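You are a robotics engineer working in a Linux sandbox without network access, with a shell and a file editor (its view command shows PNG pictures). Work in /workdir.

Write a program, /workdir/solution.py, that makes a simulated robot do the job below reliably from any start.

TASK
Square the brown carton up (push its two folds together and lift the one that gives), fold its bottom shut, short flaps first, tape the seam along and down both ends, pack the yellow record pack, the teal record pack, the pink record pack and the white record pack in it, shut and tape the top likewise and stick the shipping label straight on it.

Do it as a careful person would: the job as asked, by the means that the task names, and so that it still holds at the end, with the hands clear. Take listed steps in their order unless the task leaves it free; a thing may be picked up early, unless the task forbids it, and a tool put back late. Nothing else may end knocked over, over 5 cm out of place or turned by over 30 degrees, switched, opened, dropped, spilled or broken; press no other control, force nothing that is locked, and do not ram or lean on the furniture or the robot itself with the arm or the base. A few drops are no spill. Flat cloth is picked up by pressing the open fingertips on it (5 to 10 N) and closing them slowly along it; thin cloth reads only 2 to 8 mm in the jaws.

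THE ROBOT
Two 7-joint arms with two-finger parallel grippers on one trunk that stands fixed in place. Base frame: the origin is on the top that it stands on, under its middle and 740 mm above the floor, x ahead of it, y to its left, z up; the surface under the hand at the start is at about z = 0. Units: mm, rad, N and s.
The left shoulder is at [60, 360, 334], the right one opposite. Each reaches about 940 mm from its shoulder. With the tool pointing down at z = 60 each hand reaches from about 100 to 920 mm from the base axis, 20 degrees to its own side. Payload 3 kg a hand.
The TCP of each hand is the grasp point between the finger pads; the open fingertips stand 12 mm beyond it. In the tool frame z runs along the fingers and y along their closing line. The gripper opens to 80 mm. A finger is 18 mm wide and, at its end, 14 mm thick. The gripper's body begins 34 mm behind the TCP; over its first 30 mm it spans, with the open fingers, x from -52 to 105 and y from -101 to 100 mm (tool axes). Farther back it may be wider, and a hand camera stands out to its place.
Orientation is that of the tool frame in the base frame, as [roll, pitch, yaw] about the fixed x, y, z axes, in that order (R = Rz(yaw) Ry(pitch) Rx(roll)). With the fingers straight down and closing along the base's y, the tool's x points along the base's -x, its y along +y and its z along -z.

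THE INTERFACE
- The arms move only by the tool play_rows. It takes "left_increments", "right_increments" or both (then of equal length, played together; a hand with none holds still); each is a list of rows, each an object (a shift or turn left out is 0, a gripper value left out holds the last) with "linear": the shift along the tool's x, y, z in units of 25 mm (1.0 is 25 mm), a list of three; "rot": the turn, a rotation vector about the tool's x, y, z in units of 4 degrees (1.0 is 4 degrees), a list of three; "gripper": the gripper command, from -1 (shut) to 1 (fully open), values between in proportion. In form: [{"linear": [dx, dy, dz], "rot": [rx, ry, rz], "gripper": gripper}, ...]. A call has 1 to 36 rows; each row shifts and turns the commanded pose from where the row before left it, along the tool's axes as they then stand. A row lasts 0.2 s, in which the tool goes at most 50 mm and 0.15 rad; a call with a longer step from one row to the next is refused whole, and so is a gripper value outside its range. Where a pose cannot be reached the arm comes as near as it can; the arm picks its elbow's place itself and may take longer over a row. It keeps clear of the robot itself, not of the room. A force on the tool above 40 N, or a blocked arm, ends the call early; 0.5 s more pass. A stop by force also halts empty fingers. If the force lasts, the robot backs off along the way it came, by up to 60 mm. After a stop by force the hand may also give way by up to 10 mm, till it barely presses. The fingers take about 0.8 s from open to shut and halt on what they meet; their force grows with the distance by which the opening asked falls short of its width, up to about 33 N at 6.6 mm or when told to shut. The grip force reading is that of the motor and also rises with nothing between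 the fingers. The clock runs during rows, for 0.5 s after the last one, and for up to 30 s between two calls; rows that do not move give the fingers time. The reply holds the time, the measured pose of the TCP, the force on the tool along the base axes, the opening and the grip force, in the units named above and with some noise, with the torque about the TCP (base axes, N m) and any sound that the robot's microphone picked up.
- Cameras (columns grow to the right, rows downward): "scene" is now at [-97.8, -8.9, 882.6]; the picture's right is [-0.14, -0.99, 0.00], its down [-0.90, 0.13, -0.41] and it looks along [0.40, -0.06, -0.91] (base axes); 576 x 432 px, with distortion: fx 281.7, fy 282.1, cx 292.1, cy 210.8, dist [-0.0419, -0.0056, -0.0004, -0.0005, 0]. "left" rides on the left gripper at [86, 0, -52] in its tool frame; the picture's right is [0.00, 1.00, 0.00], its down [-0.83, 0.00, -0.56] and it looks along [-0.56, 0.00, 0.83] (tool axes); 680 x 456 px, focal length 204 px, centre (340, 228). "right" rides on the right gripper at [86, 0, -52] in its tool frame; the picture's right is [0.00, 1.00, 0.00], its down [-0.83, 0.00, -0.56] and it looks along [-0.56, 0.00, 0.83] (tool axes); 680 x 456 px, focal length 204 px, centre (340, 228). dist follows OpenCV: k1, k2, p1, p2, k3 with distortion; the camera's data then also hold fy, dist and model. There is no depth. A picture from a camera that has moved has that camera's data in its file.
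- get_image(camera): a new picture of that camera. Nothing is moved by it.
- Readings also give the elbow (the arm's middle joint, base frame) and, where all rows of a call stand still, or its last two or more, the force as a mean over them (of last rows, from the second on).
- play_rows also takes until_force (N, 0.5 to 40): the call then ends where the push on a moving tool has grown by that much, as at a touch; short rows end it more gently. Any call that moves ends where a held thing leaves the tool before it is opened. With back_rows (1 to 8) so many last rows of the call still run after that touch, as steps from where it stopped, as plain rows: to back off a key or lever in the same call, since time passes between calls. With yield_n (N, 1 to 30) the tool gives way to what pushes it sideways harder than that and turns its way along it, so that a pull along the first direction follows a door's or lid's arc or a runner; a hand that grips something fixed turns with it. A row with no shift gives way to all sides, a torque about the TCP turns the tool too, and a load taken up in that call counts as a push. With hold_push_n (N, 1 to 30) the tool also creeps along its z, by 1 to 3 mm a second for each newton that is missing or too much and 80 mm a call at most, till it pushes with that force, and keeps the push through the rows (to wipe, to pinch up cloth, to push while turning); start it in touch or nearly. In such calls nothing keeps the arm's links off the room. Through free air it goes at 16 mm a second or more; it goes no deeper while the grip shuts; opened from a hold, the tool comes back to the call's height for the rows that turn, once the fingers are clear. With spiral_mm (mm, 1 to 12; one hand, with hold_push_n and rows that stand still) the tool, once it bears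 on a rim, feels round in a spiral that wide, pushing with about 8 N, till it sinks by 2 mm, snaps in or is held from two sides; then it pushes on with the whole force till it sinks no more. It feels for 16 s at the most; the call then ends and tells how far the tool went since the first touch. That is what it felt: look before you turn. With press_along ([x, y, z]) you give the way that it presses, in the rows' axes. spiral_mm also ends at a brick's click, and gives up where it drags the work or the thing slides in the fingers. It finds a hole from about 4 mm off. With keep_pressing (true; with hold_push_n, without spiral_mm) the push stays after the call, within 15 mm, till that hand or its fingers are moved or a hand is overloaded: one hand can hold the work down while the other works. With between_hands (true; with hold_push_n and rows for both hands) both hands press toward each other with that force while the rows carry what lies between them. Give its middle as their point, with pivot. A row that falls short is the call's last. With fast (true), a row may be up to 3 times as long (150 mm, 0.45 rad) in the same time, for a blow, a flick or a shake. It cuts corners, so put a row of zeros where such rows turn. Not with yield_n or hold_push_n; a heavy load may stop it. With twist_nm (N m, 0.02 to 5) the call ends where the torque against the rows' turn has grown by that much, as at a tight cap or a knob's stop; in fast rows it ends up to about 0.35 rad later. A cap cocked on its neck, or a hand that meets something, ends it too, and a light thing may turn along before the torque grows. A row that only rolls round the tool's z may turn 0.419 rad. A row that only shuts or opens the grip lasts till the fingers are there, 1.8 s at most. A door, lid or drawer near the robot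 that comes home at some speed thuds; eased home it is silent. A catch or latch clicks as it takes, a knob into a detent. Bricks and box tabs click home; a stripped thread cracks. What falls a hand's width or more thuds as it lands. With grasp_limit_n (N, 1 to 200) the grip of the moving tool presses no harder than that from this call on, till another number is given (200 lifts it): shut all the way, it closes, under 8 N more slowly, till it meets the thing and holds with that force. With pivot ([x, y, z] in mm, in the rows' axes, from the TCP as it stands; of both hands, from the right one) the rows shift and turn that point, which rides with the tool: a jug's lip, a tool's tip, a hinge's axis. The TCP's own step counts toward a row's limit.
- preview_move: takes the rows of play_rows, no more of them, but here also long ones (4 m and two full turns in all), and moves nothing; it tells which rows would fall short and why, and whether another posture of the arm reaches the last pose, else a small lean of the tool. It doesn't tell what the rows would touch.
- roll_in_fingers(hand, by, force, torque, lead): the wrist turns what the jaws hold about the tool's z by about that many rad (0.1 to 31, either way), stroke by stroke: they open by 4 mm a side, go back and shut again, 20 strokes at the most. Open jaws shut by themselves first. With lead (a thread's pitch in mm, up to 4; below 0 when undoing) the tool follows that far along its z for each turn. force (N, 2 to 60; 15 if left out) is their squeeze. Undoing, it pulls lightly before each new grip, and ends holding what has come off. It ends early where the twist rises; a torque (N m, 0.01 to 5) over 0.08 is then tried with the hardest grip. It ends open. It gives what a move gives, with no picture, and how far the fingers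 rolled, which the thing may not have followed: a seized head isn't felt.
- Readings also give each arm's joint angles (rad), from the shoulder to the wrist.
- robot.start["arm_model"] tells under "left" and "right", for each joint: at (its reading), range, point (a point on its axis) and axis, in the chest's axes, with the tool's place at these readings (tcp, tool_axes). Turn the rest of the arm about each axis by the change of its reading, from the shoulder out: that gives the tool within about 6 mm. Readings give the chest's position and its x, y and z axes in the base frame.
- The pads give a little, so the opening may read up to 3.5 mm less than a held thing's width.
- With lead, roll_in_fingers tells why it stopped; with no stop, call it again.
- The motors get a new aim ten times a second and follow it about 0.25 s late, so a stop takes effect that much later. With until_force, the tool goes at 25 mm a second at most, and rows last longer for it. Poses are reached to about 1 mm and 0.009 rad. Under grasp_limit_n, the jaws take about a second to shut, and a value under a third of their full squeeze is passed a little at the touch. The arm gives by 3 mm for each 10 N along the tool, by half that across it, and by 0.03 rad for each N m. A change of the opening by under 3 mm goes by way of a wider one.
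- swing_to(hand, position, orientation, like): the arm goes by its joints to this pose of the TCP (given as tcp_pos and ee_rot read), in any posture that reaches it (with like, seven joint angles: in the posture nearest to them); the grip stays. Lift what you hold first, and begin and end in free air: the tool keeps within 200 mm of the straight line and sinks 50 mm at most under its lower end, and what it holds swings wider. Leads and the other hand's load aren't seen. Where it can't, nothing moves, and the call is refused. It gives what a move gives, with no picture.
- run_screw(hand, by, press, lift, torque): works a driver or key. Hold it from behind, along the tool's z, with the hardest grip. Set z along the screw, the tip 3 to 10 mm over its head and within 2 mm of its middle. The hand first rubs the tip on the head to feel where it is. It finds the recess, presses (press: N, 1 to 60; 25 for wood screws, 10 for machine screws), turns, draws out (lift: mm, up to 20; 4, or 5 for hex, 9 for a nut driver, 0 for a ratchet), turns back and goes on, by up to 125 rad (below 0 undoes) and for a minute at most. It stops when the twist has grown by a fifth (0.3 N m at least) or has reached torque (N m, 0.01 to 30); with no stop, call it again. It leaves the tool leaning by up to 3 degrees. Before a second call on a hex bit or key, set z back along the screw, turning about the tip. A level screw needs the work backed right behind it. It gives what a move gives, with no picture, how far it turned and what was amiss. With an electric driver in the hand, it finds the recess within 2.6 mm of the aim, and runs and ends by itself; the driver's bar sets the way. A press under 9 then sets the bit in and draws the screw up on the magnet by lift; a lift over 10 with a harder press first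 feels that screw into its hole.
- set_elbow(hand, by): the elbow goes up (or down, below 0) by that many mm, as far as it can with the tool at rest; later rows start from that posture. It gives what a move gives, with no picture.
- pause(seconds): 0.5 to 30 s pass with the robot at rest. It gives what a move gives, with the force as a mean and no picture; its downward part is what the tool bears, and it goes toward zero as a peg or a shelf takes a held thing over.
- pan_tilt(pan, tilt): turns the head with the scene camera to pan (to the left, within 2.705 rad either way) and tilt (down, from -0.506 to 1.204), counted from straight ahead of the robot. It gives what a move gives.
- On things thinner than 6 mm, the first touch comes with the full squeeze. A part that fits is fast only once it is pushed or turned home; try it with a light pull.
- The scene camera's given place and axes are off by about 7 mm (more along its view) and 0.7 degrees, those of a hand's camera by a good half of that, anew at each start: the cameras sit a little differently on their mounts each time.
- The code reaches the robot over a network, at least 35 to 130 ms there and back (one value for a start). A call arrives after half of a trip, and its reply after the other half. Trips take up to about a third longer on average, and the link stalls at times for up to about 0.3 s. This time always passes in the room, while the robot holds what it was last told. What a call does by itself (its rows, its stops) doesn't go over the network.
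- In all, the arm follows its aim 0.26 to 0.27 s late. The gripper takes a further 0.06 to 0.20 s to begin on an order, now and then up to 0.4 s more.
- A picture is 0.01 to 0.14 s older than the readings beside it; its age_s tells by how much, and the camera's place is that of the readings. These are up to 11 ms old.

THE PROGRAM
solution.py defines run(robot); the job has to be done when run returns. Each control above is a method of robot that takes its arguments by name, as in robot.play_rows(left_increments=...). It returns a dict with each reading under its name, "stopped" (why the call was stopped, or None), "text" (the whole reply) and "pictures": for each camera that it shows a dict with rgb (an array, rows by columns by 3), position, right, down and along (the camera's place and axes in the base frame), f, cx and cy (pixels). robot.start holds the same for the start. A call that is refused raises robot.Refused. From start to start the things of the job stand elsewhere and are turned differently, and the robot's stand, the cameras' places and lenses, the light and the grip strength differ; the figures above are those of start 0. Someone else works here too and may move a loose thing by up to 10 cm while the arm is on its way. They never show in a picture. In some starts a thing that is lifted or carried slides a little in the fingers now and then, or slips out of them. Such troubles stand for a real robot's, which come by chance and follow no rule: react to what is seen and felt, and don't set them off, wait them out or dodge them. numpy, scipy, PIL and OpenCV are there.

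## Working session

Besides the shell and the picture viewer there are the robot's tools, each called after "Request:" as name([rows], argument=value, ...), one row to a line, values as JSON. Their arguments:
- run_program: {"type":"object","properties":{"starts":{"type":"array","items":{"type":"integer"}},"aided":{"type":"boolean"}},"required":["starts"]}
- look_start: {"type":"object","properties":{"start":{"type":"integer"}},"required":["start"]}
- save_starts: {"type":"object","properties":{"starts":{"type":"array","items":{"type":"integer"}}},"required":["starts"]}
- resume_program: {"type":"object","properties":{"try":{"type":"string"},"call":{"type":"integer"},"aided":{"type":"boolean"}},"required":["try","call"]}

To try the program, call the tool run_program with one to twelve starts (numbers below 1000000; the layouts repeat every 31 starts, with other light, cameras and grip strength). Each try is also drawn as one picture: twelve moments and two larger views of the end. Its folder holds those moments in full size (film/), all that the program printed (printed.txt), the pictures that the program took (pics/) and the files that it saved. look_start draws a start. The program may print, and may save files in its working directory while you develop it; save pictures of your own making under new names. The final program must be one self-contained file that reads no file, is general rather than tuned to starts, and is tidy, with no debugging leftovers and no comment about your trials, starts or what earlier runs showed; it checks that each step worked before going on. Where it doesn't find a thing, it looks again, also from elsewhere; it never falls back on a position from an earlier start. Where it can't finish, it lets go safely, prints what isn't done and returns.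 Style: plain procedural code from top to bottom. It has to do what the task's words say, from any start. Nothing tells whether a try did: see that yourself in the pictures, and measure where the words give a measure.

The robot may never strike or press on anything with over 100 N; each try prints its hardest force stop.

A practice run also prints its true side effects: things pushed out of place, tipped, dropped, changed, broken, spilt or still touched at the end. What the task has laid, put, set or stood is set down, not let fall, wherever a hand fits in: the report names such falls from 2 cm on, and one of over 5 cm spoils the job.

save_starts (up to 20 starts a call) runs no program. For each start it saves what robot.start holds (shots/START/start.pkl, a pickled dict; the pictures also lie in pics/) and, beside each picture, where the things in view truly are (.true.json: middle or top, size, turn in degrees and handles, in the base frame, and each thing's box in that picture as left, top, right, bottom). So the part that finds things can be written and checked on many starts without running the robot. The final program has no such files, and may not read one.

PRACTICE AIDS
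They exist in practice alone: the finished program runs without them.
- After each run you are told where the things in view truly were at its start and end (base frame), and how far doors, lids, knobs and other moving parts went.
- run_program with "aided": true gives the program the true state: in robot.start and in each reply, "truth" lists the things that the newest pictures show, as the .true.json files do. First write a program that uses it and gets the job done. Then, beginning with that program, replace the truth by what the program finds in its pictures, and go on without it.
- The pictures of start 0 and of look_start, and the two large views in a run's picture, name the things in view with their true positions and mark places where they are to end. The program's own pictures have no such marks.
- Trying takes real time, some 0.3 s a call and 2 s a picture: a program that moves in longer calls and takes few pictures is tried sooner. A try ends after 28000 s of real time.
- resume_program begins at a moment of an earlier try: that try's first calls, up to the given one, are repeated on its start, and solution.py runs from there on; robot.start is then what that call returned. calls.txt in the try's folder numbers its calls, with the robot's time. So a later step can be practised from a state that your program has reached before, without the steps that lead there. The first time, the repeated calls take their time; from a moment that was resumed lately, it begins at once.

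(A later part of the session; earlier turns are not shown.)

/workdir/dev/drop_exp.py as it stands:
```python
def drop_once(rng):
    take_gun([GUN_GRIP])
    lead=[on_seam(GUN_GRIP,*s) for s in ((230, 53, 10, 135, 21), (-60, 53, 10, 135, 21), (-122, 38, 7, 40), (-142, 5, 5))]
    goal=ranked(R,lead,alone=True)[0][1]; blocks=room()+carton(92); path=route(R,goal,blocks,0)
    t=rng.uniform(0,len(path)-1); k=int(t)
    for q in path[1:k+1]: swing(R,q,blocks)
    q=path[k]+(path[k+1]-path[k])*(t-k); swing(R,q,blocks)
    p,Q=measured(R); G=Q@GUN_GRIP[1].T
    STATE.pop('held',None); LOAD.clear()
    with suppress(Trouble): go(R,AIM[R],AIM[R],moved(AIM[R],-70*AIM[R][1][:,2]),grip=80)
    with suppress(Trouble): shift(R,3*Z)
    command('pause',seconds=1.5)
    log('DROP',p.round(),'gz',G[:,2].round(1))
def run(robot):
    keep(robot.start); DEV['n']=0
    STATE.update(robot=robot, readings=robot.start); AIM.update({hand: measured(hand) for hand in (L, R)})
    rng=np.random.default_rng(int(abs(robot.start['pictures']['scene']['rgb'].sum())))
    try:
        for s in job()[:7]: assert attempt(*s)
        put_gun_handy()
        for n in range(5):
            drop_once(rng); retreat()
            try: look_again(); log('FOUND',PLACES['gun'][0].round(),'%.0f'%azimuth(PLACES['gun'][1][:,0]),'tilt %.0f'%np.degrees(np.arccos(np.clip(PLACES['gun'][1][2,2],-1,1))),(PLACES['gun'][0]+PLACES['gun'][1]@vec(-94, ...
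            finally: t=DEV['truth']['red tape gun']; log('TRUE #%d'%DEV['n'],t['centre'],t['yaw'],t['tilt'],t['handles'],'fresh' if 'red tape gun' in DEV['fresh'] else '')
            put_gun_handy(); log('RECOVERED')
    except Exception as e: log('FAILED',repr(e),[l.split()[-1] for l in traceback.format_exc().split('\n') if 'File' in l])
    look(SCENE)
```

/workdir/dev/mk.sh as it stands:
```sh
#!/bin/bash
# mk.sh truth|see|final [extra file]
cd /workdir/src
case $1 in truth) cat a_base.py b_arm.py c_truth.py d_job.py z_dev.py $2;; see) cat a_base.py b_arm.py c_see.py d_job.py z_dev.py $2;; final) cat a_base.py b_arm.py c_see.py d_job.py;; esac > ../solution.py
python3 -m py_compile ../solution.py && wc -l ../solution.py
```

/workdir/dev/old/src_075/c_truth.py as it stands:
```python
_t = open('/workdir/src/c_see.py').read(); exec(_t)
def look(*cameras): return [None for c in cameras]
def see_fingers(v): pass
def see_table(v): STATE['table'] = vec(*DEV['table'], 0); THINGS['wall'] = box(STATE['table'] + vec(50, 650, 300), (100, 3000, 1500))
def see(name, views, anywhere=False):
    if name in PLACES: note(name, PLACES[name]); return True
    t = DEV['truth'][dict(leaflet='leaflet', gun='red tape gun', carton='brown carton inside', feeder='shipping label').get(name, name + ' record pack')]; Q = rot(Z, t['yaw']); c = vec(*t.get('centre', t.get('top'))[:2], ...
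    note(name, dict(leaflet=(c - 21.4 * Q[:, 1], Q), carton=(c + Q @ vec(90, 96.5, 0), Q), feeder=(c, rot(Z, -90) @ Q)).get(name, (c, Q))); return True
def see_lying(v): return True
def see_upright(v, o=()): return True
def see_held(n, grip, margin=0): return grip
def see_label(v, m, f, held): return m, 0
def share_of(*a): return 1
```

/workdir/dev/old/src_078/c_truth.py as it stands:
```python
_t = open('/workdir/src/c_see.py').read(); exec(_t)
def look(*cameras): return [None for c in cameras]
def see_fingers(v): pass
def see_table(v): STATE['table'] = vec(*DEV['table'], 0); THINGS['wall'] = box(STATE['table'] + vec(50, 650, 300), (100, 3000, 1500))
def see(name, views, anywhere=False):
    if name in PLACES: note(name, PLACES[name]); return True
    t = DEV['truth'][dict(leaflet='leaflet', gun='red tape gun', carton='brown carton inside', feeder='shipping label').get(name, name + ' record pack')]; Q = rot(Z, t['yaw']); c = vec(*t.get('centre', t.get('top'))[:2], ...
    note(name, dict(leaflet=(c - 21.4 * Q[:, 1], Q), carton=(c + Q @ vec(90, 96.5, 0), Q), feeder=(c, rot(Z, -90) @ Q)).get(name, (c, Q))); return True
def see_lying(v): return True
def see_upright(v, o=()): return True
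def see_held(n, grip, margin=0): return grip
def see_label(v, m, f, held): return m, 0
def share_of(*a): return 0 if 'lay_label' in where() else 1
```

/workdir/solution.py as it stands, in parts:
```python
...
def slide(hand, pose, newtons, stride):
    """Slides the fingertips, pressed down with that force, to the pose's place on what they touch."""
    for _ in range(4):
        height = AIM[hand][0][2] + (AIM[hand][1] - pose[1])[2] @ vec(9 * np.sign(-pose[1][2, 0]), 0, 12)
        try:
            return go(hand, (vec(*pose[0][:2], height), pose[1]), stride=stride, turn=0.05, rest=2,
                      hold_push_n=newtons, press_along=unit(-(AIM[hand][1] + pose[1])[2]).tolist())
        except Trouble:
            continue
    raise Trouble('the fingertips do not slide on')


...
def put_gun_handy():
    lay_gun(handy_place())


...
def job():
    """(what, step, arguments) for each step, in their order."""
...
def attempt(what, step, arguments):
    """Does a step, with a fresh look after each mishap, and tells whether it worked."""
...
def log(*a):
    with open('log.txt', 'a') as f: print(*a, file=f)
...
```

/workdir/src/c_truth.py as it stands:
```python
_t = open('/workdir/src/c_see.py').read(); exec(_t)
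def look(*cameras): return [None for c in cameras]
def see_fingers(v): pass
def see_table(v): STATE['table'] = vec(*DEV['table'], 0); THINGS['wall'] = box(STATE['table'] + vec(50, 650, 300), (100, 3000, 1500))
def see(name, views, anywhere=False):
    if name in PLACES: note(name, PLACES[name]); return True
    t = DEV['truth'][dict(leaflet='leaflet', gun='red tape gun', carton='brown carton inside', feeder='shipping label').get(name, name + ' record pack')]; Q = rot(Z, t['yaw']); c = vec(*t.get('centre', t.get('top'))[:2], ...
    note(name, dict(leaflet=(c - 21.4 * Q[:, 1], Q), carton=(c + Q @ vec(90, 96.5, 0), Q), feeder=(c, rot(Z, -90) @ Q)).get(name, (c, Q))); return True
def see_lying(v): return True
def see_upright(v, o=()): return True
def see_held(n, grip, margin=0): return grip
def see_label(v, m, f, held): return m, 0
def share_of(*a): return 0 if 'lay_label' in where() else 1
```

```bash
cd /workdir/runs; grep -v "see#" 080_start157/log.txt | head -6 | cut -c1-220; sed -n '376,384p' 078_start157/log.txt | cut -c1-200; paste <(sed -n '1,556p' 078_start157/calls.txt | cut -c1-40) <(sed -n '1,556p' 080_start157/calls.txt | cut -c1-40) | awk '{d=$2-$6; if ((d-l>0.25)||(l-d>0.25)) print $0, d; l=d}' | head; grep "see#" 080_start157/log.txt | sort -t h -k2 -n | grep "see#57" | tail -3
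```

```text
#555 1156 experiment/retreat r(288,-679,417) F(1,0,0) w0 bB=90 bT=90 bw=90 fB=90 fT=90 lB=90 lT=90 lw=90  
#556 1158 experiment/retreat l(296,52,299) F(1,0,0) w80 bT=36 fT=36 lT=86  
#561 1171 experiment/retreat   {'MISSED': [-0.3, 0.0, 0.3, 0.0, 0.0, -0.0, -0.0]}
    share#566 orange 0.00
#577 1218 experiment/attempt/put_gun_handy/lay_gun/fetch_gun/take_gun r(208,-701,91) F(0,0,0) w46   
#579 1219 experiment/attempt/put_gun_handy/lay_gun/fetch_gun/take_gun r(208,-702,70) F(1,1,-1) w46   
#546 1132 attempt/tape/take_gun r(180,-641,137) F(0,-1,-5) w22   
#554 1149 attempt/tape  STOP stopped (right hand): the held thing left the tool; the commanded pose is now the measured one {'MISSED': [0.1, -0.2, -0.3, -0.1, 0.2, 0.0, 0.1]}
PRINT Trouble in shutting and taping the top: it slipped out of the fingers
#555 1151 attempt/retreat r(288,-692,421) F(-1,0,0) w0   
#556 1154 attempt/retreat l(296,51,301) F(0,1,-1) w80   
#561 1166 attempt/retreat   {'MISSED': [-0.3, 0.0, 0.3, -0.0, 0.0, 0.0, -0.0]}
    see#565 carton [312.  52.] -94 sh33 [ 4. -0. -1. -0. 90. 90. 90.]
    share#565 orange 0.00
    see#566 carton [311.  52.] -94 sh33 [-1.  0. -0. -0. 87. 34. 36.]
230 479.6 s swing_to	230 478.7 s swing_to 0.9
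232 483.2 s swing_to	232 483.2 s swing_to 0
237 490.1 s play_rows	237 490.8 s play_rows -0.7
246 513.1 s swing_to	246 514.8 s swing_to -1.7
278 588.5 s swing_to	278 589.0 s swing_to -0.5
289 609.1 s play_rows	289 609.0 s play_rows 0.1
290 612.5 s play_rows	290 612.0 s play_rows 0.5
291 614.0 s play_rows	291 614.2 s play_rows -0.2
296 623.6 s swing_to	296 623.1 s swing_to 0.5
298 627.1 s swing_to	298 625.7 s swing_to 1.4
    see#574 gun [ 164. -715.] 18 sh40 [-98. -55.  18.  -1.  -0.   0.]
    see#574 gun [ 164. -715.] 19 sh40 [-112.  -84.   19.   -5.   -2.    2.]
    see#578 gun [ 242. -671.] 18 sh46 [-1. -0. -0.]
```

```bash
cd /workdir/dev; python3 - <<'EOF'
s=open('drop_exp.py').read()
s=s.replace("job()[:7]","job()[:8]").replace("put_gun_handy(); log('RECOVERED')","assert attempt('recovering',put_gun_handy,()); log('RECOVERED')").replace("range(5)","range(4)").replace("t=rng.uniform(0,len(path)-1)","t=rng.uniform(0,1)**1.5*(len(path)-1)")
open('drop_exp.py','w').write(s)
EOF
./mk.sh see /workdir/dev/drop_exp.py
```

```text
2273 ../solution.py
```

Request:
run_program(starts=[0,1,2,5,10,13,16,23], aided=true)

```text
start 0: the program ran to its end; ended at 860 s after 414 calls; force stops 0; side effects: none; picture: runs/081_start0/film.png
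truly, at the start (base frame, mm): brown carton middle [207.0, -112.0, 2.0], turned -96.0 degrees; yellow record pack middle [127.0, 137.0, 92.0], turned -82.0 degrees; brown carton inside top [111.0, -103.0, 94.0], turned -96.0 degrees; teal record pack middle [216.0, 191.0, 92.0], turned -76.0 degrees; pink record pack middle [288.0, 166.0, 92.0], turned -89.0 degrees; white record pack middle [364.0, 191.0, 92.0], turned -76.0 degrees; shipping label middle [386.0, -483.0, 75.0], turned -113.0 degrees; leaflet middle [526.0, -152.0, 133.0], turned -89.0 degrees; brown carton back top flap middle [338.0, -306.0, 12.0], turned to 0.0 degrees (shut 90.0, open 0.0); label feeder middle [410.0, -493.0, 38.0], turned -113.0 degrees; brown carton front top flap middle [355.0, -127.0, 2.0], turned to 0.0 degrees (shut 90.0, open 0.0); brown carton left top flap middle [353.0, -111.0, 9.0], turned to 0.0 degrees (shut 90.0, open 0.0)
truly, at the end (base frame, mm): brown carton middle [236.0, 186.0, 194.0], turned -52.0 degrees; yellow record pack middle [517.0, -528.0, 92.0], turned -90.0 degrees; brown carton inside top [309.0, 242.0, 291.0], turned -52.0 degrees; teal record pack middle [397.0, -752.0, 92.0], turned 90.0 degrees; pink record pack middle [458.0, -748.0, 92.0], turned 90.0 degrees; white record pack middle [517.0, -748.0, 92.0], turned 90.0 degrees; shipping label middle [386.0, -483.0, 75.0], turned -113.0 degrees; red tape gun middle [161.0, -653.0, 29.0], turned 22.0 degrees; label feeder middle [410.0, -493.0, 38.0], turned -113.0 degrees; guide pillar middle [129.0, -1100.0, 53.0], turned 90.0 degrees
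truly, parts that move: brown carton back top flap turns from 90 (shut) to 0 (open) degrees: 0 at the start, 0 to 0.8 on the way, 0.8 at the end; brown carton front top flap turns from 90 (shut) to 0 (open) degrees: 0 at the start, -0.2 to 0.1 on the way, -0.2 at the end; brown carton left top flap turns from 90 (shut) to 0 (open) degrees: 0 at the start, 0 to 0.3 on the way, 0.2 at the end; brown carton back wall turns from 90 (shut) to 0 (open) degrees: 178 at the start, 46.1 to 178 on the way, 90.4 at the end; brown carton left wall turns from 90 (shut) to 0 (open) degrees: 2 at the start, 2 to 133.9 on the way, 89.6 at the end; brown carton left bottom flap turns from 90 (shut) to 0 (open) degrees: 0 at the start, 0 to 0 on the way, 0 at the end; brown carton front bottom flap turns from 90 (shut) to 0 (open) degrees: 0 at the start, 0 to 0.1 on the way, 0.1 at the end; brown carton right top flap turns from 90 (shut) to 0 (open) degrees: -0 at the start, -0.1 to -0 on the way, -0.1 at the end

start 1: the program ran to its end; ended at 1600 s after 720 calls; force stops 20, the hardest at 45 N; side effects: none; picture: runs/081_start1/film.png
truly, at the start (base frame, mm): yellow record pack middle [120.0, 104.0, 92.0], turned -96.0 degrees; brown carton inside top [91.0, -180.0, 94.0], turned -77.0 degrees; teal record pack middle [202.0, 82.0, 92.0], turned -103.0 degrees; pink record pack middle [310.0, 154.0, 92.0], turned -82.0 degrees; white record pack middle [430.0, 108.0, 92.0], turned -99.0 degrees; shipping label middle [374.0, -548.0, 75.0], turned -119.0 degrees; leaflet middle [538.0, -239.0, 133.0], turned -87.0 degrees; brown carton back top flap middle [372.0, -297.0, 12.0], turned to 0.0 degrees (shut 90.0, open 0.0); brown carton back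 wall middle [228.0, -332.0, 12.0], turned to 178.0 degrees (shut 90.0, open 0.0); label feeder middle [397.0, -561.0, 38.0], turned -119.0 degrees; brown carton front top flap middle [330.0, -122.0, 2.0], turned to 0.0 degrees (shut 90.0, open 0.0); brown carton left top flap middle [323.0, -108.0, 9.0], turned to 0.0 degrees (shut 90.0, open 0.0)
truly, at the end (base frame, mm): brown carton middle [217.0, 44.0, 194.0], turned -86.0 degrees; yellow record pack middle [357.0, -810.0, 92.0], turned -103.0 degrees; brown carton inside top [308.0, 50.0, 291.0], turned -86.0 degrees; teal record pack middle [407.0, -802.0, 92.0], turned 85.0 degrees; pink record pack middle [459.0, -800.0, 92.0], turned -90.0 degrees; white record pack middle [519.0, -801.0, 92.0], turned 90.0 degrees; shipping label middle [218.0, -491.0, 30.0], turned -13.0 degrees; guide pillar middle [129.0, -1150.0, 53.0], turned 90.0 degrees; guide pillar middle [129.0, -1210.0, 53.0], turned 90.0 degrees
truly, parts that move: brown carton back top flap turns from 90 (shut) to 0 (open) degrees: 0 at the start, 0 to 0.4 on the way, 0.4 at the end; brown carton back wall turns from 90 (shut) to 0 (open) degrees: 178 at the start, 46.2 to 178 on the way, 90.3 at the end; brown carton front top flap turns from 90 (shut) to 0 (open) degrees: 0 at the start, 0 to 0.1 on the way, 0.1 at the end; brown carton left top flap turns from 90 (shut) to 0 (open) degrees: 0 at the start, 0 to 0.3 on the way, 0.2 at the end; brown carton left wall turns from 90 (shut) to 0 (open) degrees: 2 at the start, 2 to 133.8 on the way, 89.7 at the end; brown carton left bottom flap turns from 90 (shut) to 0 (open) degrees: 0 at the start, 0 to 0 on the way, 0 at the end; brown carton front bottom flap turns from 90 (shut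) to 0 (open) degrees: 0 at the start, 0 to 0 on the way, 0 at the end; brown carton back bottom flap turns from 90 (shut) to 0 (open) degrees: 0 at the start, 0 to 0 on the way, 0 at the end
Trouble in recovering: the fingertips do not slide on
Trouble in recovering: the fingertips do not slide on
Trouble in recovering: stopped in row 1 (right hand): the force on the tool passed its limit at 40 N (the readings are from after the stop); the commanded pose is now the measured one
Trouble in recovering: the fingertips do not slide on
Trouble in recovering: stopped in row 12 (right hand): the force on the tool passed its limit at 42 N (the readings are from after the stop); the commanded pose is now the measured one
Trouble in recovering: stopped in row 12 (right hand): the force on the tool passed its limit at 43 N (the readings are from after the stop); the commanded pose is now the measured one
Trouble in recovering: stopped in row 12 (right hand): the force on the tool passed its limit at 42 N (the readings are from after the stop); the commanded pose is now the measured one
Trouble in recovering: stopped in row 12 (right hand): the force on the tool passed its limit at 40 N (the readings are from after the stop); the commanded pose is now the measured one
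Trouble in recovering: stopped in row 12 (right hand): the force on the tool passed its limit at 45 N (the readings are from after the stop); the commanded pose is now the measured one
Trouble in recovering: stopped in row 12 (right hand): the force on the tool passed its limit at 42 N (the readings are from after the stop); the commanded pose is now the measured one
Trouble in recovering: stopped in row 12 (right hand): the force on the tool passed its limit at 40 N (the readings are from after the stop); the commanded pose is now the measured one

start 2: the program ran to its end; ended at 1552 s after 922 calls; force stops 0; side effects: none; picture: runs/081_start2/film.png
truly, at the start (base frame, mm): yellow record pack middle [118.0, 156.0, 92.0], turned -60.0 degrees; brown carton inside top [80.0, -106.0, 94.0], turned -82.0 degrees; teal record pack middle [240.0, 177.0, 92.0], turned -84.0 degrees; pink record pack middle [308.0, 175.0, 92.0], turned -94.0 degrees; white record pack middle [413.0, 176.0, 92.0], turned -111.0 degrees; shipping label middle [289.0, -445.0, 75.0], turned -95.0 degrees; leaflet middle [532.0, -158.0, 133.0], turned -95.0 degrees; brown carton back top flap middle [349.0, -249.0, 12.0], turned to 0.0 degrees (shut 90.0, open 0.0); label feeder middle [315.0, -447.0, 38.0], turned -95.0 degrees; brown carton left top flap middle [318.0, -57.0, 9.0], turned to 0.0 degrees (shut 90.0, open 0.0); brown carton front top flap middle [324.0, -71.0, 2.0], turned to 0.0 degrees (shut 90.0, open 0.0)
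truly, at the end (base frame, mm): brown carton middle [192.0, 211.0, 194.0], turned -95.0 degrees; yellow record pack middle [517.0, -535.0, 92.0], turned -90.0 degrees; brown carton inside top [283.0, 203.0, 291.0], turned -95.0 degrees; teal record pack middle [396.0, -748.0, 92.0], turned -90.0 degrees; pink record pack middle [457.0, -749.0, 92.0], turned -90.0 degrees; white record pack middle [517.0, -751.0, 92.0], turned -90.0 degrees; shipping label middle [289.0, -445.0, 75.0], turned -95.0 degrees; guide pillar middle [129.0, -1100.0, 53.0], turned 90.0 degrees; guide pillar middle [129.0, -1160.0, 53.0], turned 90.0 degrees; centre pin middle [129.0, -1220.0, 42.0], turned 90.0 degrees; setting board middle [104.0, -1200.0, 17.0], turned -90.0 degrees
truly, parts that move: brown carton back top flap turns from 90 (shut) to 0 (open) degrees: 0 at the start, 0 to 1.6 on the way, 1.2 at the end; brown carton left top flap turns from 90 (shut) to 0 (open) degrees: 0 at the start, 0 to 0 on the way, 0 at the end; brown carton front top flap turns from 90 (shut) to 0 (open) degrees: 0 at the start, 0 to 0.1 on the way, 0.1 at the end; brown carton back wall turns from 90 (shut) to 0 (open) degrees: 178 at the start, 46.3 to 178 on the way, 92.1 at the end; brown carton left wall turns from 90 (shut) to 0 (open) degrees: 2 at the start, 2 to 133.7 on the way, 89.3 at the end; brown carton back bottom flap turns from 90 (shut) to 0 (open) degrees: 0 at the start, 0 to 0 on the way, 0 at the end; brown carton left bottom flap turns from 90 (shut) to 0 (open) degrees: 0 at the start, 0 to 0.3 on the way, 0.3 at the end; brown carton right wall turns from 90 (shut) to 0 (open) degrees: 2 at the start, 2 to 133.7 on the way, 87.9 at the end
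Trouble in recovering: no posture of the arms reaches there
Trouble in recovering: no posture of the arms reaches there
Trouble in recovering: no posture of the arms reaches there
Trouble in recovering: no posture of the arms reaches there
Trouble in recovering: no posture of the arms reaches there
Trouble in recovering: no posture of the arms reaches there
Trouble in recovering: no posture of the arms reaches there
Trouble in recovering: no posture of the arms reaches there

start 5: the program ran to its end; ended at 661 s after 325 calls; force stops 0; side effects: none; picture: runs/081_start5/film.png
truly, at the start (base frame, mm): brown carton middle [248.0, -71.0, 2.0], turned -92.0 degrees; yellow record pack middle [101.0, 152.0, 92.0], turned -84.0 degrees; brown carton inside top [151.0, -68.0, 94.0], turned -92.0 degrees; teal record pack middle [188.0, 162.0, 92.0], turned -96.0 degrees; pink record pack middle [303.0, 173.0, 92.0], turned -77.0 degrees; white record pack middle [400.0, 133.0, 92.0], turned -96.0 degrees; shipping label middle [262.0, -451.0, 75.0], turned -102.0 degrees; leaflet middle [543.0, -207.0, 133.0], turned -92.0 degrees; brown carton back top flap middle [390.0, -257.0, 12.0], turned to 0.0 degrees (shut 90.0, open 0.0)
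truly, at the end (base frame, mm): brown carton middle [204.0, 65.0, 194.0], turned -78.0 degrees; yellow record pack middle [427.0, -535.0, 92.0], turned -90.0 degrees; brown carton inside top [294.0, 85.0, 291.0], turned -78.0 degrees; teal record pack middle [392.0, -750.0, 92.0], turned 90.0 degrees; pink record pack middle [457.0, -747.0, 92.0], turned 90.0 degrees; white record pack middle [519.0, -747.0, 92.0], turned 90.0 degrees; shipping label middle [262.0, -451.0, 75.0], turned -102.0 degrees; guide pillar middle [129.0, -1100.0, 53.0], turned 90.0 degrees; guide pillar middle [129.0, -1160.0, 53.0], turned 90.0 degrees; centre pin middle [129.0, -1220.0, 42.0], turned 90.0 degrees; setting board middle [104.0, -1200.0, 17.0], turned -90.0 degrees
truly, parts that move: brown carton back top flap turns from 90 (shut) to 0 (open) degrees: 0 at the start, 0 to 0.4 on the way, 0.4 at the end; brown carton left top flap turns from 90 (shut) to 0 (open) degrees: 0 at the start, 0 to 0.1 on the way, 0.1 at the end; brown carton back wall turns from 90 (shut) to 0 (open) degrees: 178 at the start, 46.4 to 178 on the way, 91.1 at the end; brown carton front top flap turns from 90 (shut) to 0 (open) degrees: 0 at the start, 0 to 0.1 on the way, 0 at the end; brown carton left wall turns from 90 (shut) to 0 (open) degrees: 2 at the start, 2 to 133.6 on the way, 88.9 at the end; brown carton back bottom flap turns from 90 (shut) to 0 (open) degrees: 0 at the start, 0 to 0 on the way, 0 at the end; brown carton left bottom flap turns from 90 (shut) to 0 (open) degrees: 0 at the start, 0 to 0 on the way, 0 at the end; brown carton right top flap turns from 90 (shut) to 0 (open) degrees: -0 at the start, -0 to 1.3 on the way, 1.3 at the end
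Trouble in recovering: the tape gun is hemmed in
Trouble in recovering: the tape gun is hemmed in
Trouble in recovering: the tape gun is hemmed in
Trouble in recovering: the tape gun is hemmed in
Trouble in recovering: the tape gun is hemmed in
Trouble in recovering: the tape gun is hemmed in
Trouble in recovering: the tape gun is hemmed in
Trouble in recovering: the tape gun is hemmed in

start 10: the program ran to its end; ended at 497 s after 248 calls; force stops 0; side effects: none; picture: runs/081_start10/film.png
truly, at the start (base frame, mm): yellow record pack middle [110.0, 154.0, 92.0], turned -97.0 degrees; brown carton inside top [138.0, -131.0, 94.0], turned -92.0 degrees; teal record pack middle [173.0, 174.0, 92.0], turned -89.0 degrees; pink record pack middle [325.0, 153.0, 92.0], turned -91.0 degrees; white record pack middle [417.0, 177.0, 92.0], turned -80.0 degrees; shipping label middle [391.0, -492.0, 75.0], turned -75.0 degrees; leaflet middle [539.0, -156.0, 133.0], turned -91.0 degrees; brown carton back top flap middle [378.0, -319.0, 12.0], turned to 0.0 degrees (shut 90.0, open 0.0); label feeder middle [416.0, -485.0, 38.0], turned -75.0 degrees; brown carton front top flap middle [384.0, -139.0, 2.0], turned to 0.0 degrees (shut 90.0, open 0.0); brown carton left top flap middle [380.0, -124.0, 9.0], turned to 0.0 degrees (shut 90.0, open 0.0); brown carton back wall middle [229.0, -314.0, 12.0], turned to 178.0 degrees (shut 90.0, open 0.0)
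truly, at the end (base frame, mm): brown carton middle [217.0, 47.0, 194.0], turned -86.0 degrees; yellow record pack middle [518.0, -610.0, 92.0], turned 180.0 degrees; brown carton inside top [308.0, 53.0, 291.0], turned -86.0 degrees; teal record pack middle [397.0, -749.0, 92.0], turned 90.0 degrees; pink record pack middle [457.0, -749.0, 92.0], turned 90.0 degrees; white record pack middle [517.0, -749.0, 92.0], turned -90.0 degrees; shipping label middle [391.0, -492.0, 75.0], turned -75.0 degrees; guide pillar middle [129.0, -1100.0, 53.0], turned 90.0 degrees; guide pillar middle [129.0, -1160.0, 53.0], turned 90.0 degrees; centre pin middle [129.0, -1220.0, 42.0], turned 90.0 degrees; setting board middle [104.0, -1200.0, 17.0], turned -90.0 degrees
truly, parts that move: brown carton back top flap turns from 90 (shut) to 0 (open) degrees: 0 at the start, 0 to 1.4 on the way, 1.3 at the end; brown carton front top flap turns from 90 (shut) to 0 (open) degrees: 0 at the start, 0 to 0.1 on the way, 0 at the end; brown carton left top flap turns from 90 (shut) to 0 (open) degrees: 0 at the start, 0 to 0 on the way, 0 at the end; brown carton back wall turns from 90 (shut) to 0 (open) degrees: 178 at the start, 46.5 to 178 on the way, 91.4 at the end; brown carton left wall turns from 90 (shut) to 0 (open) degrees: 2 at the start, 2 to 133.5 on the way, 88.6 at the end; brown carton left bottom flap turns from 90 (shut) to 0 (open) degrees: 0 at the start, 0 to 0 on the way, 0 at the end; brown carton front bottom flap turns from 90 (shut) to 0 (open) degrees: 0 at the start, 0 to 0.1 on the way, 0.1 at the end; brown carton back bottom flap turns from 90 (shut) to 0 (open) degrees: 0 at the start, 0 to 0.1 on the way, 0.1 at the end
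Trouble in recovering: no posture of the arms reaches there
Trouble in recovering: no posture of the arms reaches there
Trouble in recovering: no posture of the arms reaches there
Trouble in recovering: no posture of the arms reaches there
Trouble in recovering: no posture of the arms reaches there
Trouble in recovering: no posture of the arms reaches there
Trouble in recovering: no posture of the arms reaches there
Trouble in recovering: no posture of the arms reaches there

start 13: the program ran to its end; ended at 745 s after 418 calls; force stops 0; side effects: none; picture: runs/081_start13/film.png
truly, at the start (base frame, mm): yellow record pack middle [126.0, 170.0, 92.0], turned -70.0 degrees; brown carton inside top [116.0, -23.0, 94.0], turned -105.0 degrees; teal record pack middle [216.0, 235.0, 92.0], turned -102.0 degrees; pink record pack middle [312.0, 220.0, 92.0], turned -95.0 degrees; white record pack middle [404.0, 241.0, 92.0], turned -80.0 degrees; shipping label middle [415.0, -424.0, 75.0], turned -106.0 degrees; leaflet middle [548.0, -107.0, 133.0], turned -90.0 degrees; brown carton left top flap middle [354.0, -71.0, 9.0], turned to 0.0 degrees (shut 90.0, open 0.0); brown carton front top flap middle [354.0, -86.0, 2.0], turned to 0.0 degrees (shut 90.0, open 0.0); brown carton back top flap middle [307.0, -260.0, 12.0], turned to 0.0 degrees (shut 90.0, open 0.0); label feeder middle [440.0, -431.0, 38.0], turned -106.0 degrees
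truly, at the end (base frame, mm): brown carton middle [217.0, 44.0, 194.0], turned -86.0 degrees; yellow record pack middle [517.0, -559.0, 92.0], turned 180.0 degrees; brown carton inside top [308.0, 49.0, 291.0], turned -86.0 degrees; teal record pack middle [395.0, -697.0, 92.0], turned 90.0 degrees; pink record pack middle [454.0, -699.0, 92.0], turned 90.0 degrees; white record pack middle [517.0, -699.0, 92.0], turned -90.0 degrees; shipping label middle [415.0, -424.0, 75.0], turned -106.0 degrees; guide pillar middle [129.0, -1050.0, 53.0], turned 90.0 degrees; guide pillar middle [129.0, -1110.0, 53.0], turned 90.0 degrees; centre pin middle [129.0, -1170.0, 42.0], turned 90.0 degrees; setting board middle [104.0, -1150.0, 17.0], turned -90.0 degrees; nickel stamper middle [299.0, -1160.0, 51.0], turned 90.0 degrees; stamper stand middle [299.0, -1160.0, 26.0], turned 90.0 degrees
truly, parts that move: brown carton left top flap turns from 90 (shut) to 0 (open) degrees: 0 at the start, 0 to 0 on the way, 0 at the end; brown carton front top flap turns from 90 (shut) to 0 (open) degrees: 0 at the start, 0 to 0.3 on the way, 0.3 at the end; brown carton back top flap turns from 90 (shut) to 0 (open) degrees: 0 at the start, 0 to 2.4 on the way, 2.1 at the end; brown carton left wall turns from 90 (shut) to 0 (open) degrees: 2 at the start, 2 to 133.6 on the way, 90.2 at the end; brown carton back wall turns from 90 (shut) to 0 (open) degrees: 178 at the start, 46.4 to 178 on the way, 89.8 at the end; brown carton back bottom flap turns from 90 (shut) to 0 (open) degrees: 0 at the start, 0 to 0 on the way, 0 at the end; brown carton left bottom flap turns from 90 (shut) to 0 (open) degrees: 0 at the start, 0 to 0 on the way, 0 at the end; brown carton right top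 flap turns from 90 (shut) to 0 (open) degrees: -0 at the start, -0 to -0 on the way, -0 at the end
Trouble in recovering: no posture of the arms reaches there
Trouble in recovering: no posture of the arms reaches there
Trouble in recovering: no posture of the arms reaches there
Trouble in recovering: no posture of the arms reaches there
Trouble in recovering: no posture of the arms reaches there
Trouble in recovering: no posture of the arms reaches there
Trouble in recovering: no posture of the arms reaches there
Trouble in recovering: no posture of the arms reaches there

start 16: the program ran to its end; ended at 886 s after 401 calls; force stops 1, the hardest at 40 N; side effects: none; picture: runs/081_start16/film.png
truly, at the start (base frame, mm): yellow record pack middle [118.0, 153.0, 92.0], turned -67.0 degrees; brown carton inside top [88.0, -73.0, 94.0], turned -91.0 degrees; teal record pack middle [233.0, 209.0, 92.0], turned -88.0 degrees; pink record pack middle [312.0, 190.0, 92.0], turned -84.0 degrees; white record pack middle [403.0, 191.0, 92.0], turned -107.0 degrees; shipping label middle [259.0, -462.0, 75.0], turned -68.0 degrees; leaflet middle [538.0, -216.0, 133.0], turned -88.0 degrees; brown carton back top flap middle [330.0, -257.0, 12.0], turned to 0.0 degrees (shut 90.0, open 0.0); brown carton front top flap middle [334.0, -77.0, 2.0], turned to 0.0 degrees (shut 90.0, open 0.0); brown carton left top flap middle [330.0, -62.0, 9.0], turned to 0.0 degrees (shut 90.0, open 0.0); label feeder middle [283.0, -452.0, 38.0], turned -68.0 degrees; brown carton back wall middle [182.0, -254.0, 12.0], turned to 178.0 degrees (shut 90.0, open 0.0)
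truly, at the end (base frame, mm): brown carton middle [216.0, 44.0, 194.0], turned -86.0 degrees; yellow record pack middle [426.0, -531.0, 92.0], turned 93.0 degrees; brown carton inside top [307.0, 49.0, 291.0], turned -86.0 degrees; teal record pack middle [400.0, -763.0, 92.0], turned 87.0 degrees; pink record pack middle [459.0, -748.0, 92.0], turned -90.0 degrees; white record pack middle [518.0, -748.0, 92.0], turned -90.0 degrees; shipping label middle [259.0, -462.0, 75.0], turned -68.0 degrees; guide pillar middle [129.0, -1100.0, 53.0], turned 90.0 degrees; red tape gun middle [164.0, -669.0, 49.0], turned 168.0 degrees; guide pillar middle [129.0, -1160.0, 53.0], turned 90.0 degrees; centre pin middle [129.0, -1220.0, 42.0], turned 90.0 degrees; setting board middle [104.0, -1200.0, 17.0], turned -90.0 degrees
truly, parts that move: brown carton back top flap turns from 90 (shut) to 0 (open) degrees: 0 at the start, 0 to 1.9 on the way, 1.9 at the end; brown carton front top flap turns from 90 (shut) to 0 (open) degrees: 0 at the start, 0 to 0.1 on the way, 0 at the end; brown carton left top flap turns from 90 (shut) to 0 (open) degrees: 0 at the start, 0 to 0.3 on the way, 0.2 at the end; brown carton back wall turns from 90 (shut) to 0 (open) degrees: 178 at the start, 46.3 to 178 on the way, 89.9 at the end; brown carton left wall turns from 90 (shut) to 0 (open) degrees: 2 at the start, 2 to 133.7 on the way, 90.1 at the end; brown carton back bottom flap turns from 90 (shut) to 0 (open) degrees: 0 at the start, 0 to 0 on the way, 0 at the end; brown carton left bottom flap turns from 90 (shut) to 0 (open) degrees: 0 at the start, 0 to 0 on the way, 0 at the end; brown carton right wall turns from 90 (shut) to 0 (open) degrees: 2 at the start, 2 to 133.7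 on the way, 90.1 at the end
Trouble in recovering: it slipped out of the fingers
Trouble in recovering: stopped in row 3 (right hand): the force on the tool passed its limit at 40 N (the readings are from after the stop); the commanded pose is now the measured one
Trouble in recovering: no posture of the arms reaches there
Trouble in recovering: no posture of the arms reaches there
Trouble in recovering: no posture of the arms reaches there
Trouble in recovering: no posture of the arms reaches there
Trouble in recovering: no posture of the arms reaches there
Trouble in recovering: no posture of the arms reaches there
Trouble in recovering: no posture of the arms reaches there

start 23: the program ran to its end; ended at 913 s after 434 calls; force stops 0; side effects: none; picture: runs/081_start23/film.png
truly, at the start (base frame, mm): brown carton middle [235.0, -171.0, 2.0], turned -92.0 degrees; yellow record pack middle [147.0, 86.0, 92.0], turned -95.0 degrees; brown carton inside top [138.0, -167.0, 94.0], turned -92.0 degrees; teal record pack middle [234.0, 159.0, 92.0], turned -97.0 degrees; pink record pack middle [307.0, 93.0, 92.0], turned -82.0 degrees; white record pack middle [401.0, 94.0, 92.0], turned -84.0 degrees; shipping label middle [388.0, -561.0, 75.0], turned -70.0 degrees; brown carton back top flap middle [377.0, -356.0, 12.0], turned to 0.0 degrees (shut 90.0, open 0.0); leaflet middle [544.0, -214.0, 133.0], turned -88.0 degrees; label feeder middle [412.0, -552.0, 38.0], turned -70.0 degrees; brown carton back wall middle [228.0, -351.0, 12.0], turned to 178.0 degrees (shut 90.0, open 0.0); brown carton front top flap middle [384.0, -177.0, 2.0], turned to 0.0 degrees (shut 90.0, open 0.0); brown carton left top flap middle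 [381.0, -161.0, 9.0], turned to 0.0 degrees (shut 90.0, open 0.0); brown carton left wall middle [236.0, -156.0, 9.0], turned to 2.0 degrees (shut 90.0, open 0.0)
truly, at the end (base frame, mm): brown carton middle [214.0, 43.0, 194.0], turned -86.0 degrees; yellow record pack middle [338.0, -801.0, 92.0], turned 90.0 degrees; brown carton inside top [305.0, 50.0, 291.0], turned -86.0 degrees; teal record pack middle [398.0, -801.0, 92.0], turned 90.0 degrees; pink record pack middle [457.0, -801.0, 92.0], turned 90.0 degrees; white record pack middle [518.0, -801.0, 92.0], turned 90.0 degrees; shipping label middle [388.0, -561.0, 75.0], turned -70.0 degrees; guide pillar middle [129.0, -1150.0, 53.0], turned 90.0 degrees; guide pillar middle [129.0, -1210.0, 53.0], turned 90.0 degrees
truly, parts that move: brown carton back top flap turns from 90 (shut) to 0 (open) degrees: 0 at the start, 0 to 3.3 on the way, 1.8 at the end; brown carton back wall turns from 90 (shut) to 0 (open) degrees: 178 at the start, 46.1 to 178 on the way, 90.6 at the end; brown carton front top flap turns from 90 (shut) to 0 (open) degrees: 0 at the start, 0 to 0.1 on the way, 0.1 at the end; brown carton left top flap turns from 90 (shut) to 0 (open) degrees: 0 at the start, 0 to 0.2 on the way, 0.2 at the end; brown carton left wall turns from 90 (shut) to 0 (open) degrees: 2 at the start, 2 to 133.9 on the way, 89.4 at the end; brown carton left bottom flap turns from 90 (shut) to 0 (open) degrees: 0 at the start, 0 to 0 on the way, 0 at the end; brown carton front bottom flap turns from 90 (shut) to 0 (open) degrees: 0 at the start, 0 to 0.1 on the way, 0.1 at the end; brown carton back bottom flap turns from 90 (shut) to 0 (open) degrees: 0 at the start, 0 to 0 on the way, 0 at the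 end
Trouble in recovering: no posture of the arms reaches there
Trouble in recovering: no posture of the arms reaches there
Trouble in recovering: no posture of the arms reaches there
Trouble in recovering: no posture of the arms reaches there
Trouble in recovering: no posture of the arms reaches there
Trouble in recovering: no posture of the arms reaches there
Trouble in recovering: no posture of the arms reaches there
Trouble in recovering: no posture of the arms reaches there
```

```bash
cd /workdir/runs; for s in 0 1 2 5 10 13 16 23; do echo == $s; grep -E "^(DROP|FOUND|TRUE|RECOV|FAILED)" 081_start$s/log.txt | cut -c1-100 | tr '\n' ' ' | sed 's/DROP/\nDROP/g; s/\.0//g; s/  */ /g'; echo; done
```

```text
== 0

DROP [ 335. -488. 312.] gz [-0.2 -0.8 0.5] FOUND [ 279. -587. 26.] 166 tilt 177 [ 366. -626. 23.] TRUE #210 [281, -587, 27] 166 176 [[367, -627, 21]] fresh RECOVERED 
DROP [ 378. -191. 493.] gz [ 0.9 -0.2 0.4] FOUND [ 211. -166. 29.] -54 tilt 0 [ 141. -100. 29.] TRUE #304 [390, -177, 451] -19 69 [[353, -183, 539]] RECOVERED 
DROP [ 150. -676. 132.] gz [-0. -0. 1.] FOUND [ 198. -648. 29.] 39 tilt 1 [ 136. -720. 29.] TRUE #354 [199, -648, 29] 39 0 [[138, -721, 29]] fresh RECOVERED 
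DROP [ 143. -688. 147.] gz [-0. 0.1 1. ] FOUND [ 177. -706. 29.] 24 tilt 1 [ 98. -760. 30.] TRUE #397 [177, -706, 29] 24 0 [[99, -760, 29]] fresh RECOVERED 
== 1

DROP [ 203. -679. 202.] gz [-0.5 0.1 0.9] FOUND [ 262. -706. 30.] 103 tilt 1 [ 300. -794. 30.] TRUE #208 [262, -706, 29] 103 0 [[300, -793, 29]] fresh RECOVERED 
DROP [ 400. -279. 438.] gz [-0.1 -1. 0. ] FOUND [ 384. -415. 27.] 146 tilt 175 [ 453. -481. 19.] TRUE #279 [385, -414, 27] 146 176 [[453, -480, 21]] fresh RECOVERED 
DROP [ 378. -284. 437.] gz [ 0.3 -1. -0.1] FOUND [ 346. -354. 26.] -119 tilt 174 [ 407. -281. 18.] TRUE #447 [344, -352, 27] -120 176 [[406, -280, 21]] fresh RECOVERED 
DROP [ 377. -428. 289.] gz [-0.6 -0.8 0.3] FOUND [ 438. -436. 61.] 102 tilt 30 [ 472. -520. 94.] TRUE #547 [439, -436, 61] 103 32 [[474, -519, 91]] fresh FAILED AssertionError() ['run'] 
== 2

DROP [ 144. -691. 158.] gz [-0.1 0.1 1. ] FOUND [ 220. -742. 30.] 32 tilt 1 [ 149. -807. 31.] TRUE #193 [220, -742, 29] 32 0 [[150, -806, 29]] fresh RECOVERED 
DROP [ 398. -355. 370.] gz [-0.3 -0.9 -0.1] FOUND [ 311. -206. 28.] -149 tilt 1 [ 382. -142. 29.] TRUE #239 [313, -207, 29] -149 0 [[384, -144, 29]] fresh RECOVERED 
DROP [ 377. -197. 488.] gz [ 0.9 -0. 0.3] FOUND [ 207. -218. 29.] -23 tilt 1 [ 114. -198. 30.] TRUE #301 [208, -218, 29] -23 0 [[115, -198, 29]] fresh RECOVERED 
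DROP [ 408. -354. 378.] gz [-0.5 -0.9 -0. ] FOUND [ 271. -144. 28.] -104 tilt 1 [276. -49. 29.] TRUE #367 [273, -144, 29] -104 0 [[278, -49, 29]] FAILED AssertionError() ['run'] 
== 5

DROP [ 214. -666. 211.] gz [-0.4 0.1 0.9] FOUND [ 321. -714. 30.] 82 tilt 0 [ 325. -810. 30.] TRUE #211 [321, -715, 29] 82 0 [[325, -810, 29]] fresh RECOVERED 
DROP [ 362. -269. 431.] gz [ 0.7 -0.5 0.4] FOUND [398. -63. 28.] -126 tilt 0 [439. 23. 29.] TRUE #277 [398, -63, 29] -126 0 [[439, 23, 29]] FAILED AssertionError() ['run'] 
== 10

DROP [ 346. -392. 305.] gz [ 0.2 -0.7 0.7] FOUND [ 232. -215. 51.] -91 tilt 94 [ 235. -121. 33.] TRUE #200 [235, -214, 49] -91 90 [[236, -120, 32]] FAILED AssertionError() ['run'] 
== 13

DROP [ 346. -340. 308.] gz [ 0.4 -0.7 0.6] FOUND [ 181. -196. 26.] -59 tilt 176 [ 148. -107. 20.] TRUE #200 [180, -196, 27] -60 176 [[148, -106, 21]] FAILED AssertionError() ['run'] 
== 16

DROP [ 151. -676. 144.] gz [-0.1 -0. 1. ] FOUND [ 218. -651. 30.] 48 tilt 1 [ 168. -732. 29.] TRUE #209 [219, -652, 29] 49 0 [[170, -734, 29]] fresh RECOVERED 
DROP [ 140. -682. 135.] gz [-0. -0. 1.] FOUND [ 184. -648. 29.] 35 tilt 1 [ 116. -715. 29.] TRUE #278 [184, -649, 29] 35 0 [[117, -716, 29]] fresh RECOVERED 
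DROP [ 299. -547. 234.] gz [-0.7 -0.4 0.6] FOUND [ 317. -540. 88.] 122 tilt 30 [ 375. -601. 43.] TRUE #321 [317, -541, 89] 122 29 [[376, -602, 45]] fresh FAILED AssertionError() ['run'] 
== 23

DROP [ 220. -629. 199.] gz [-0.3 -0.1 0.9] FOUND [ 269. -657. 29.] 89 tilt 0 [ 284. -751. 29.] TRUE #212 [269, -657, 29] 89 0 [[284, -751, 29]] fresh RECOVERED 
DROP [ 131. -687. 138.] gz [0. 0. 1.] FOUND [ 173. -687. 29.] 16 tilt 0 [ 87. -728. 29.] TRUE #268 [173, -687, 29] 16 0 [[88, -728, 29]] fresh RECOVERED 
DROP [ 405. -285. 456.] gz [-0.1 -1. -0.1] FOUND [ 314. -373. 29.] 147 tilt 175 [ 384. -438. 21.] TRUE #313 [316, -373, 27] 147 176 [[385, -439, 22]] fresh RECOVERED 
DROP [ 280. -596. 240.] gz [-0.9 -0.3 0.2] FOUND [ 273. -453. 89.] 94 tilt 92 [ 276. -503. 170.] TRUE #385 [272, -456, 87] 94 90 [[276, -505, 168]] fresh FAILED AssertionError() ['run'] 
```

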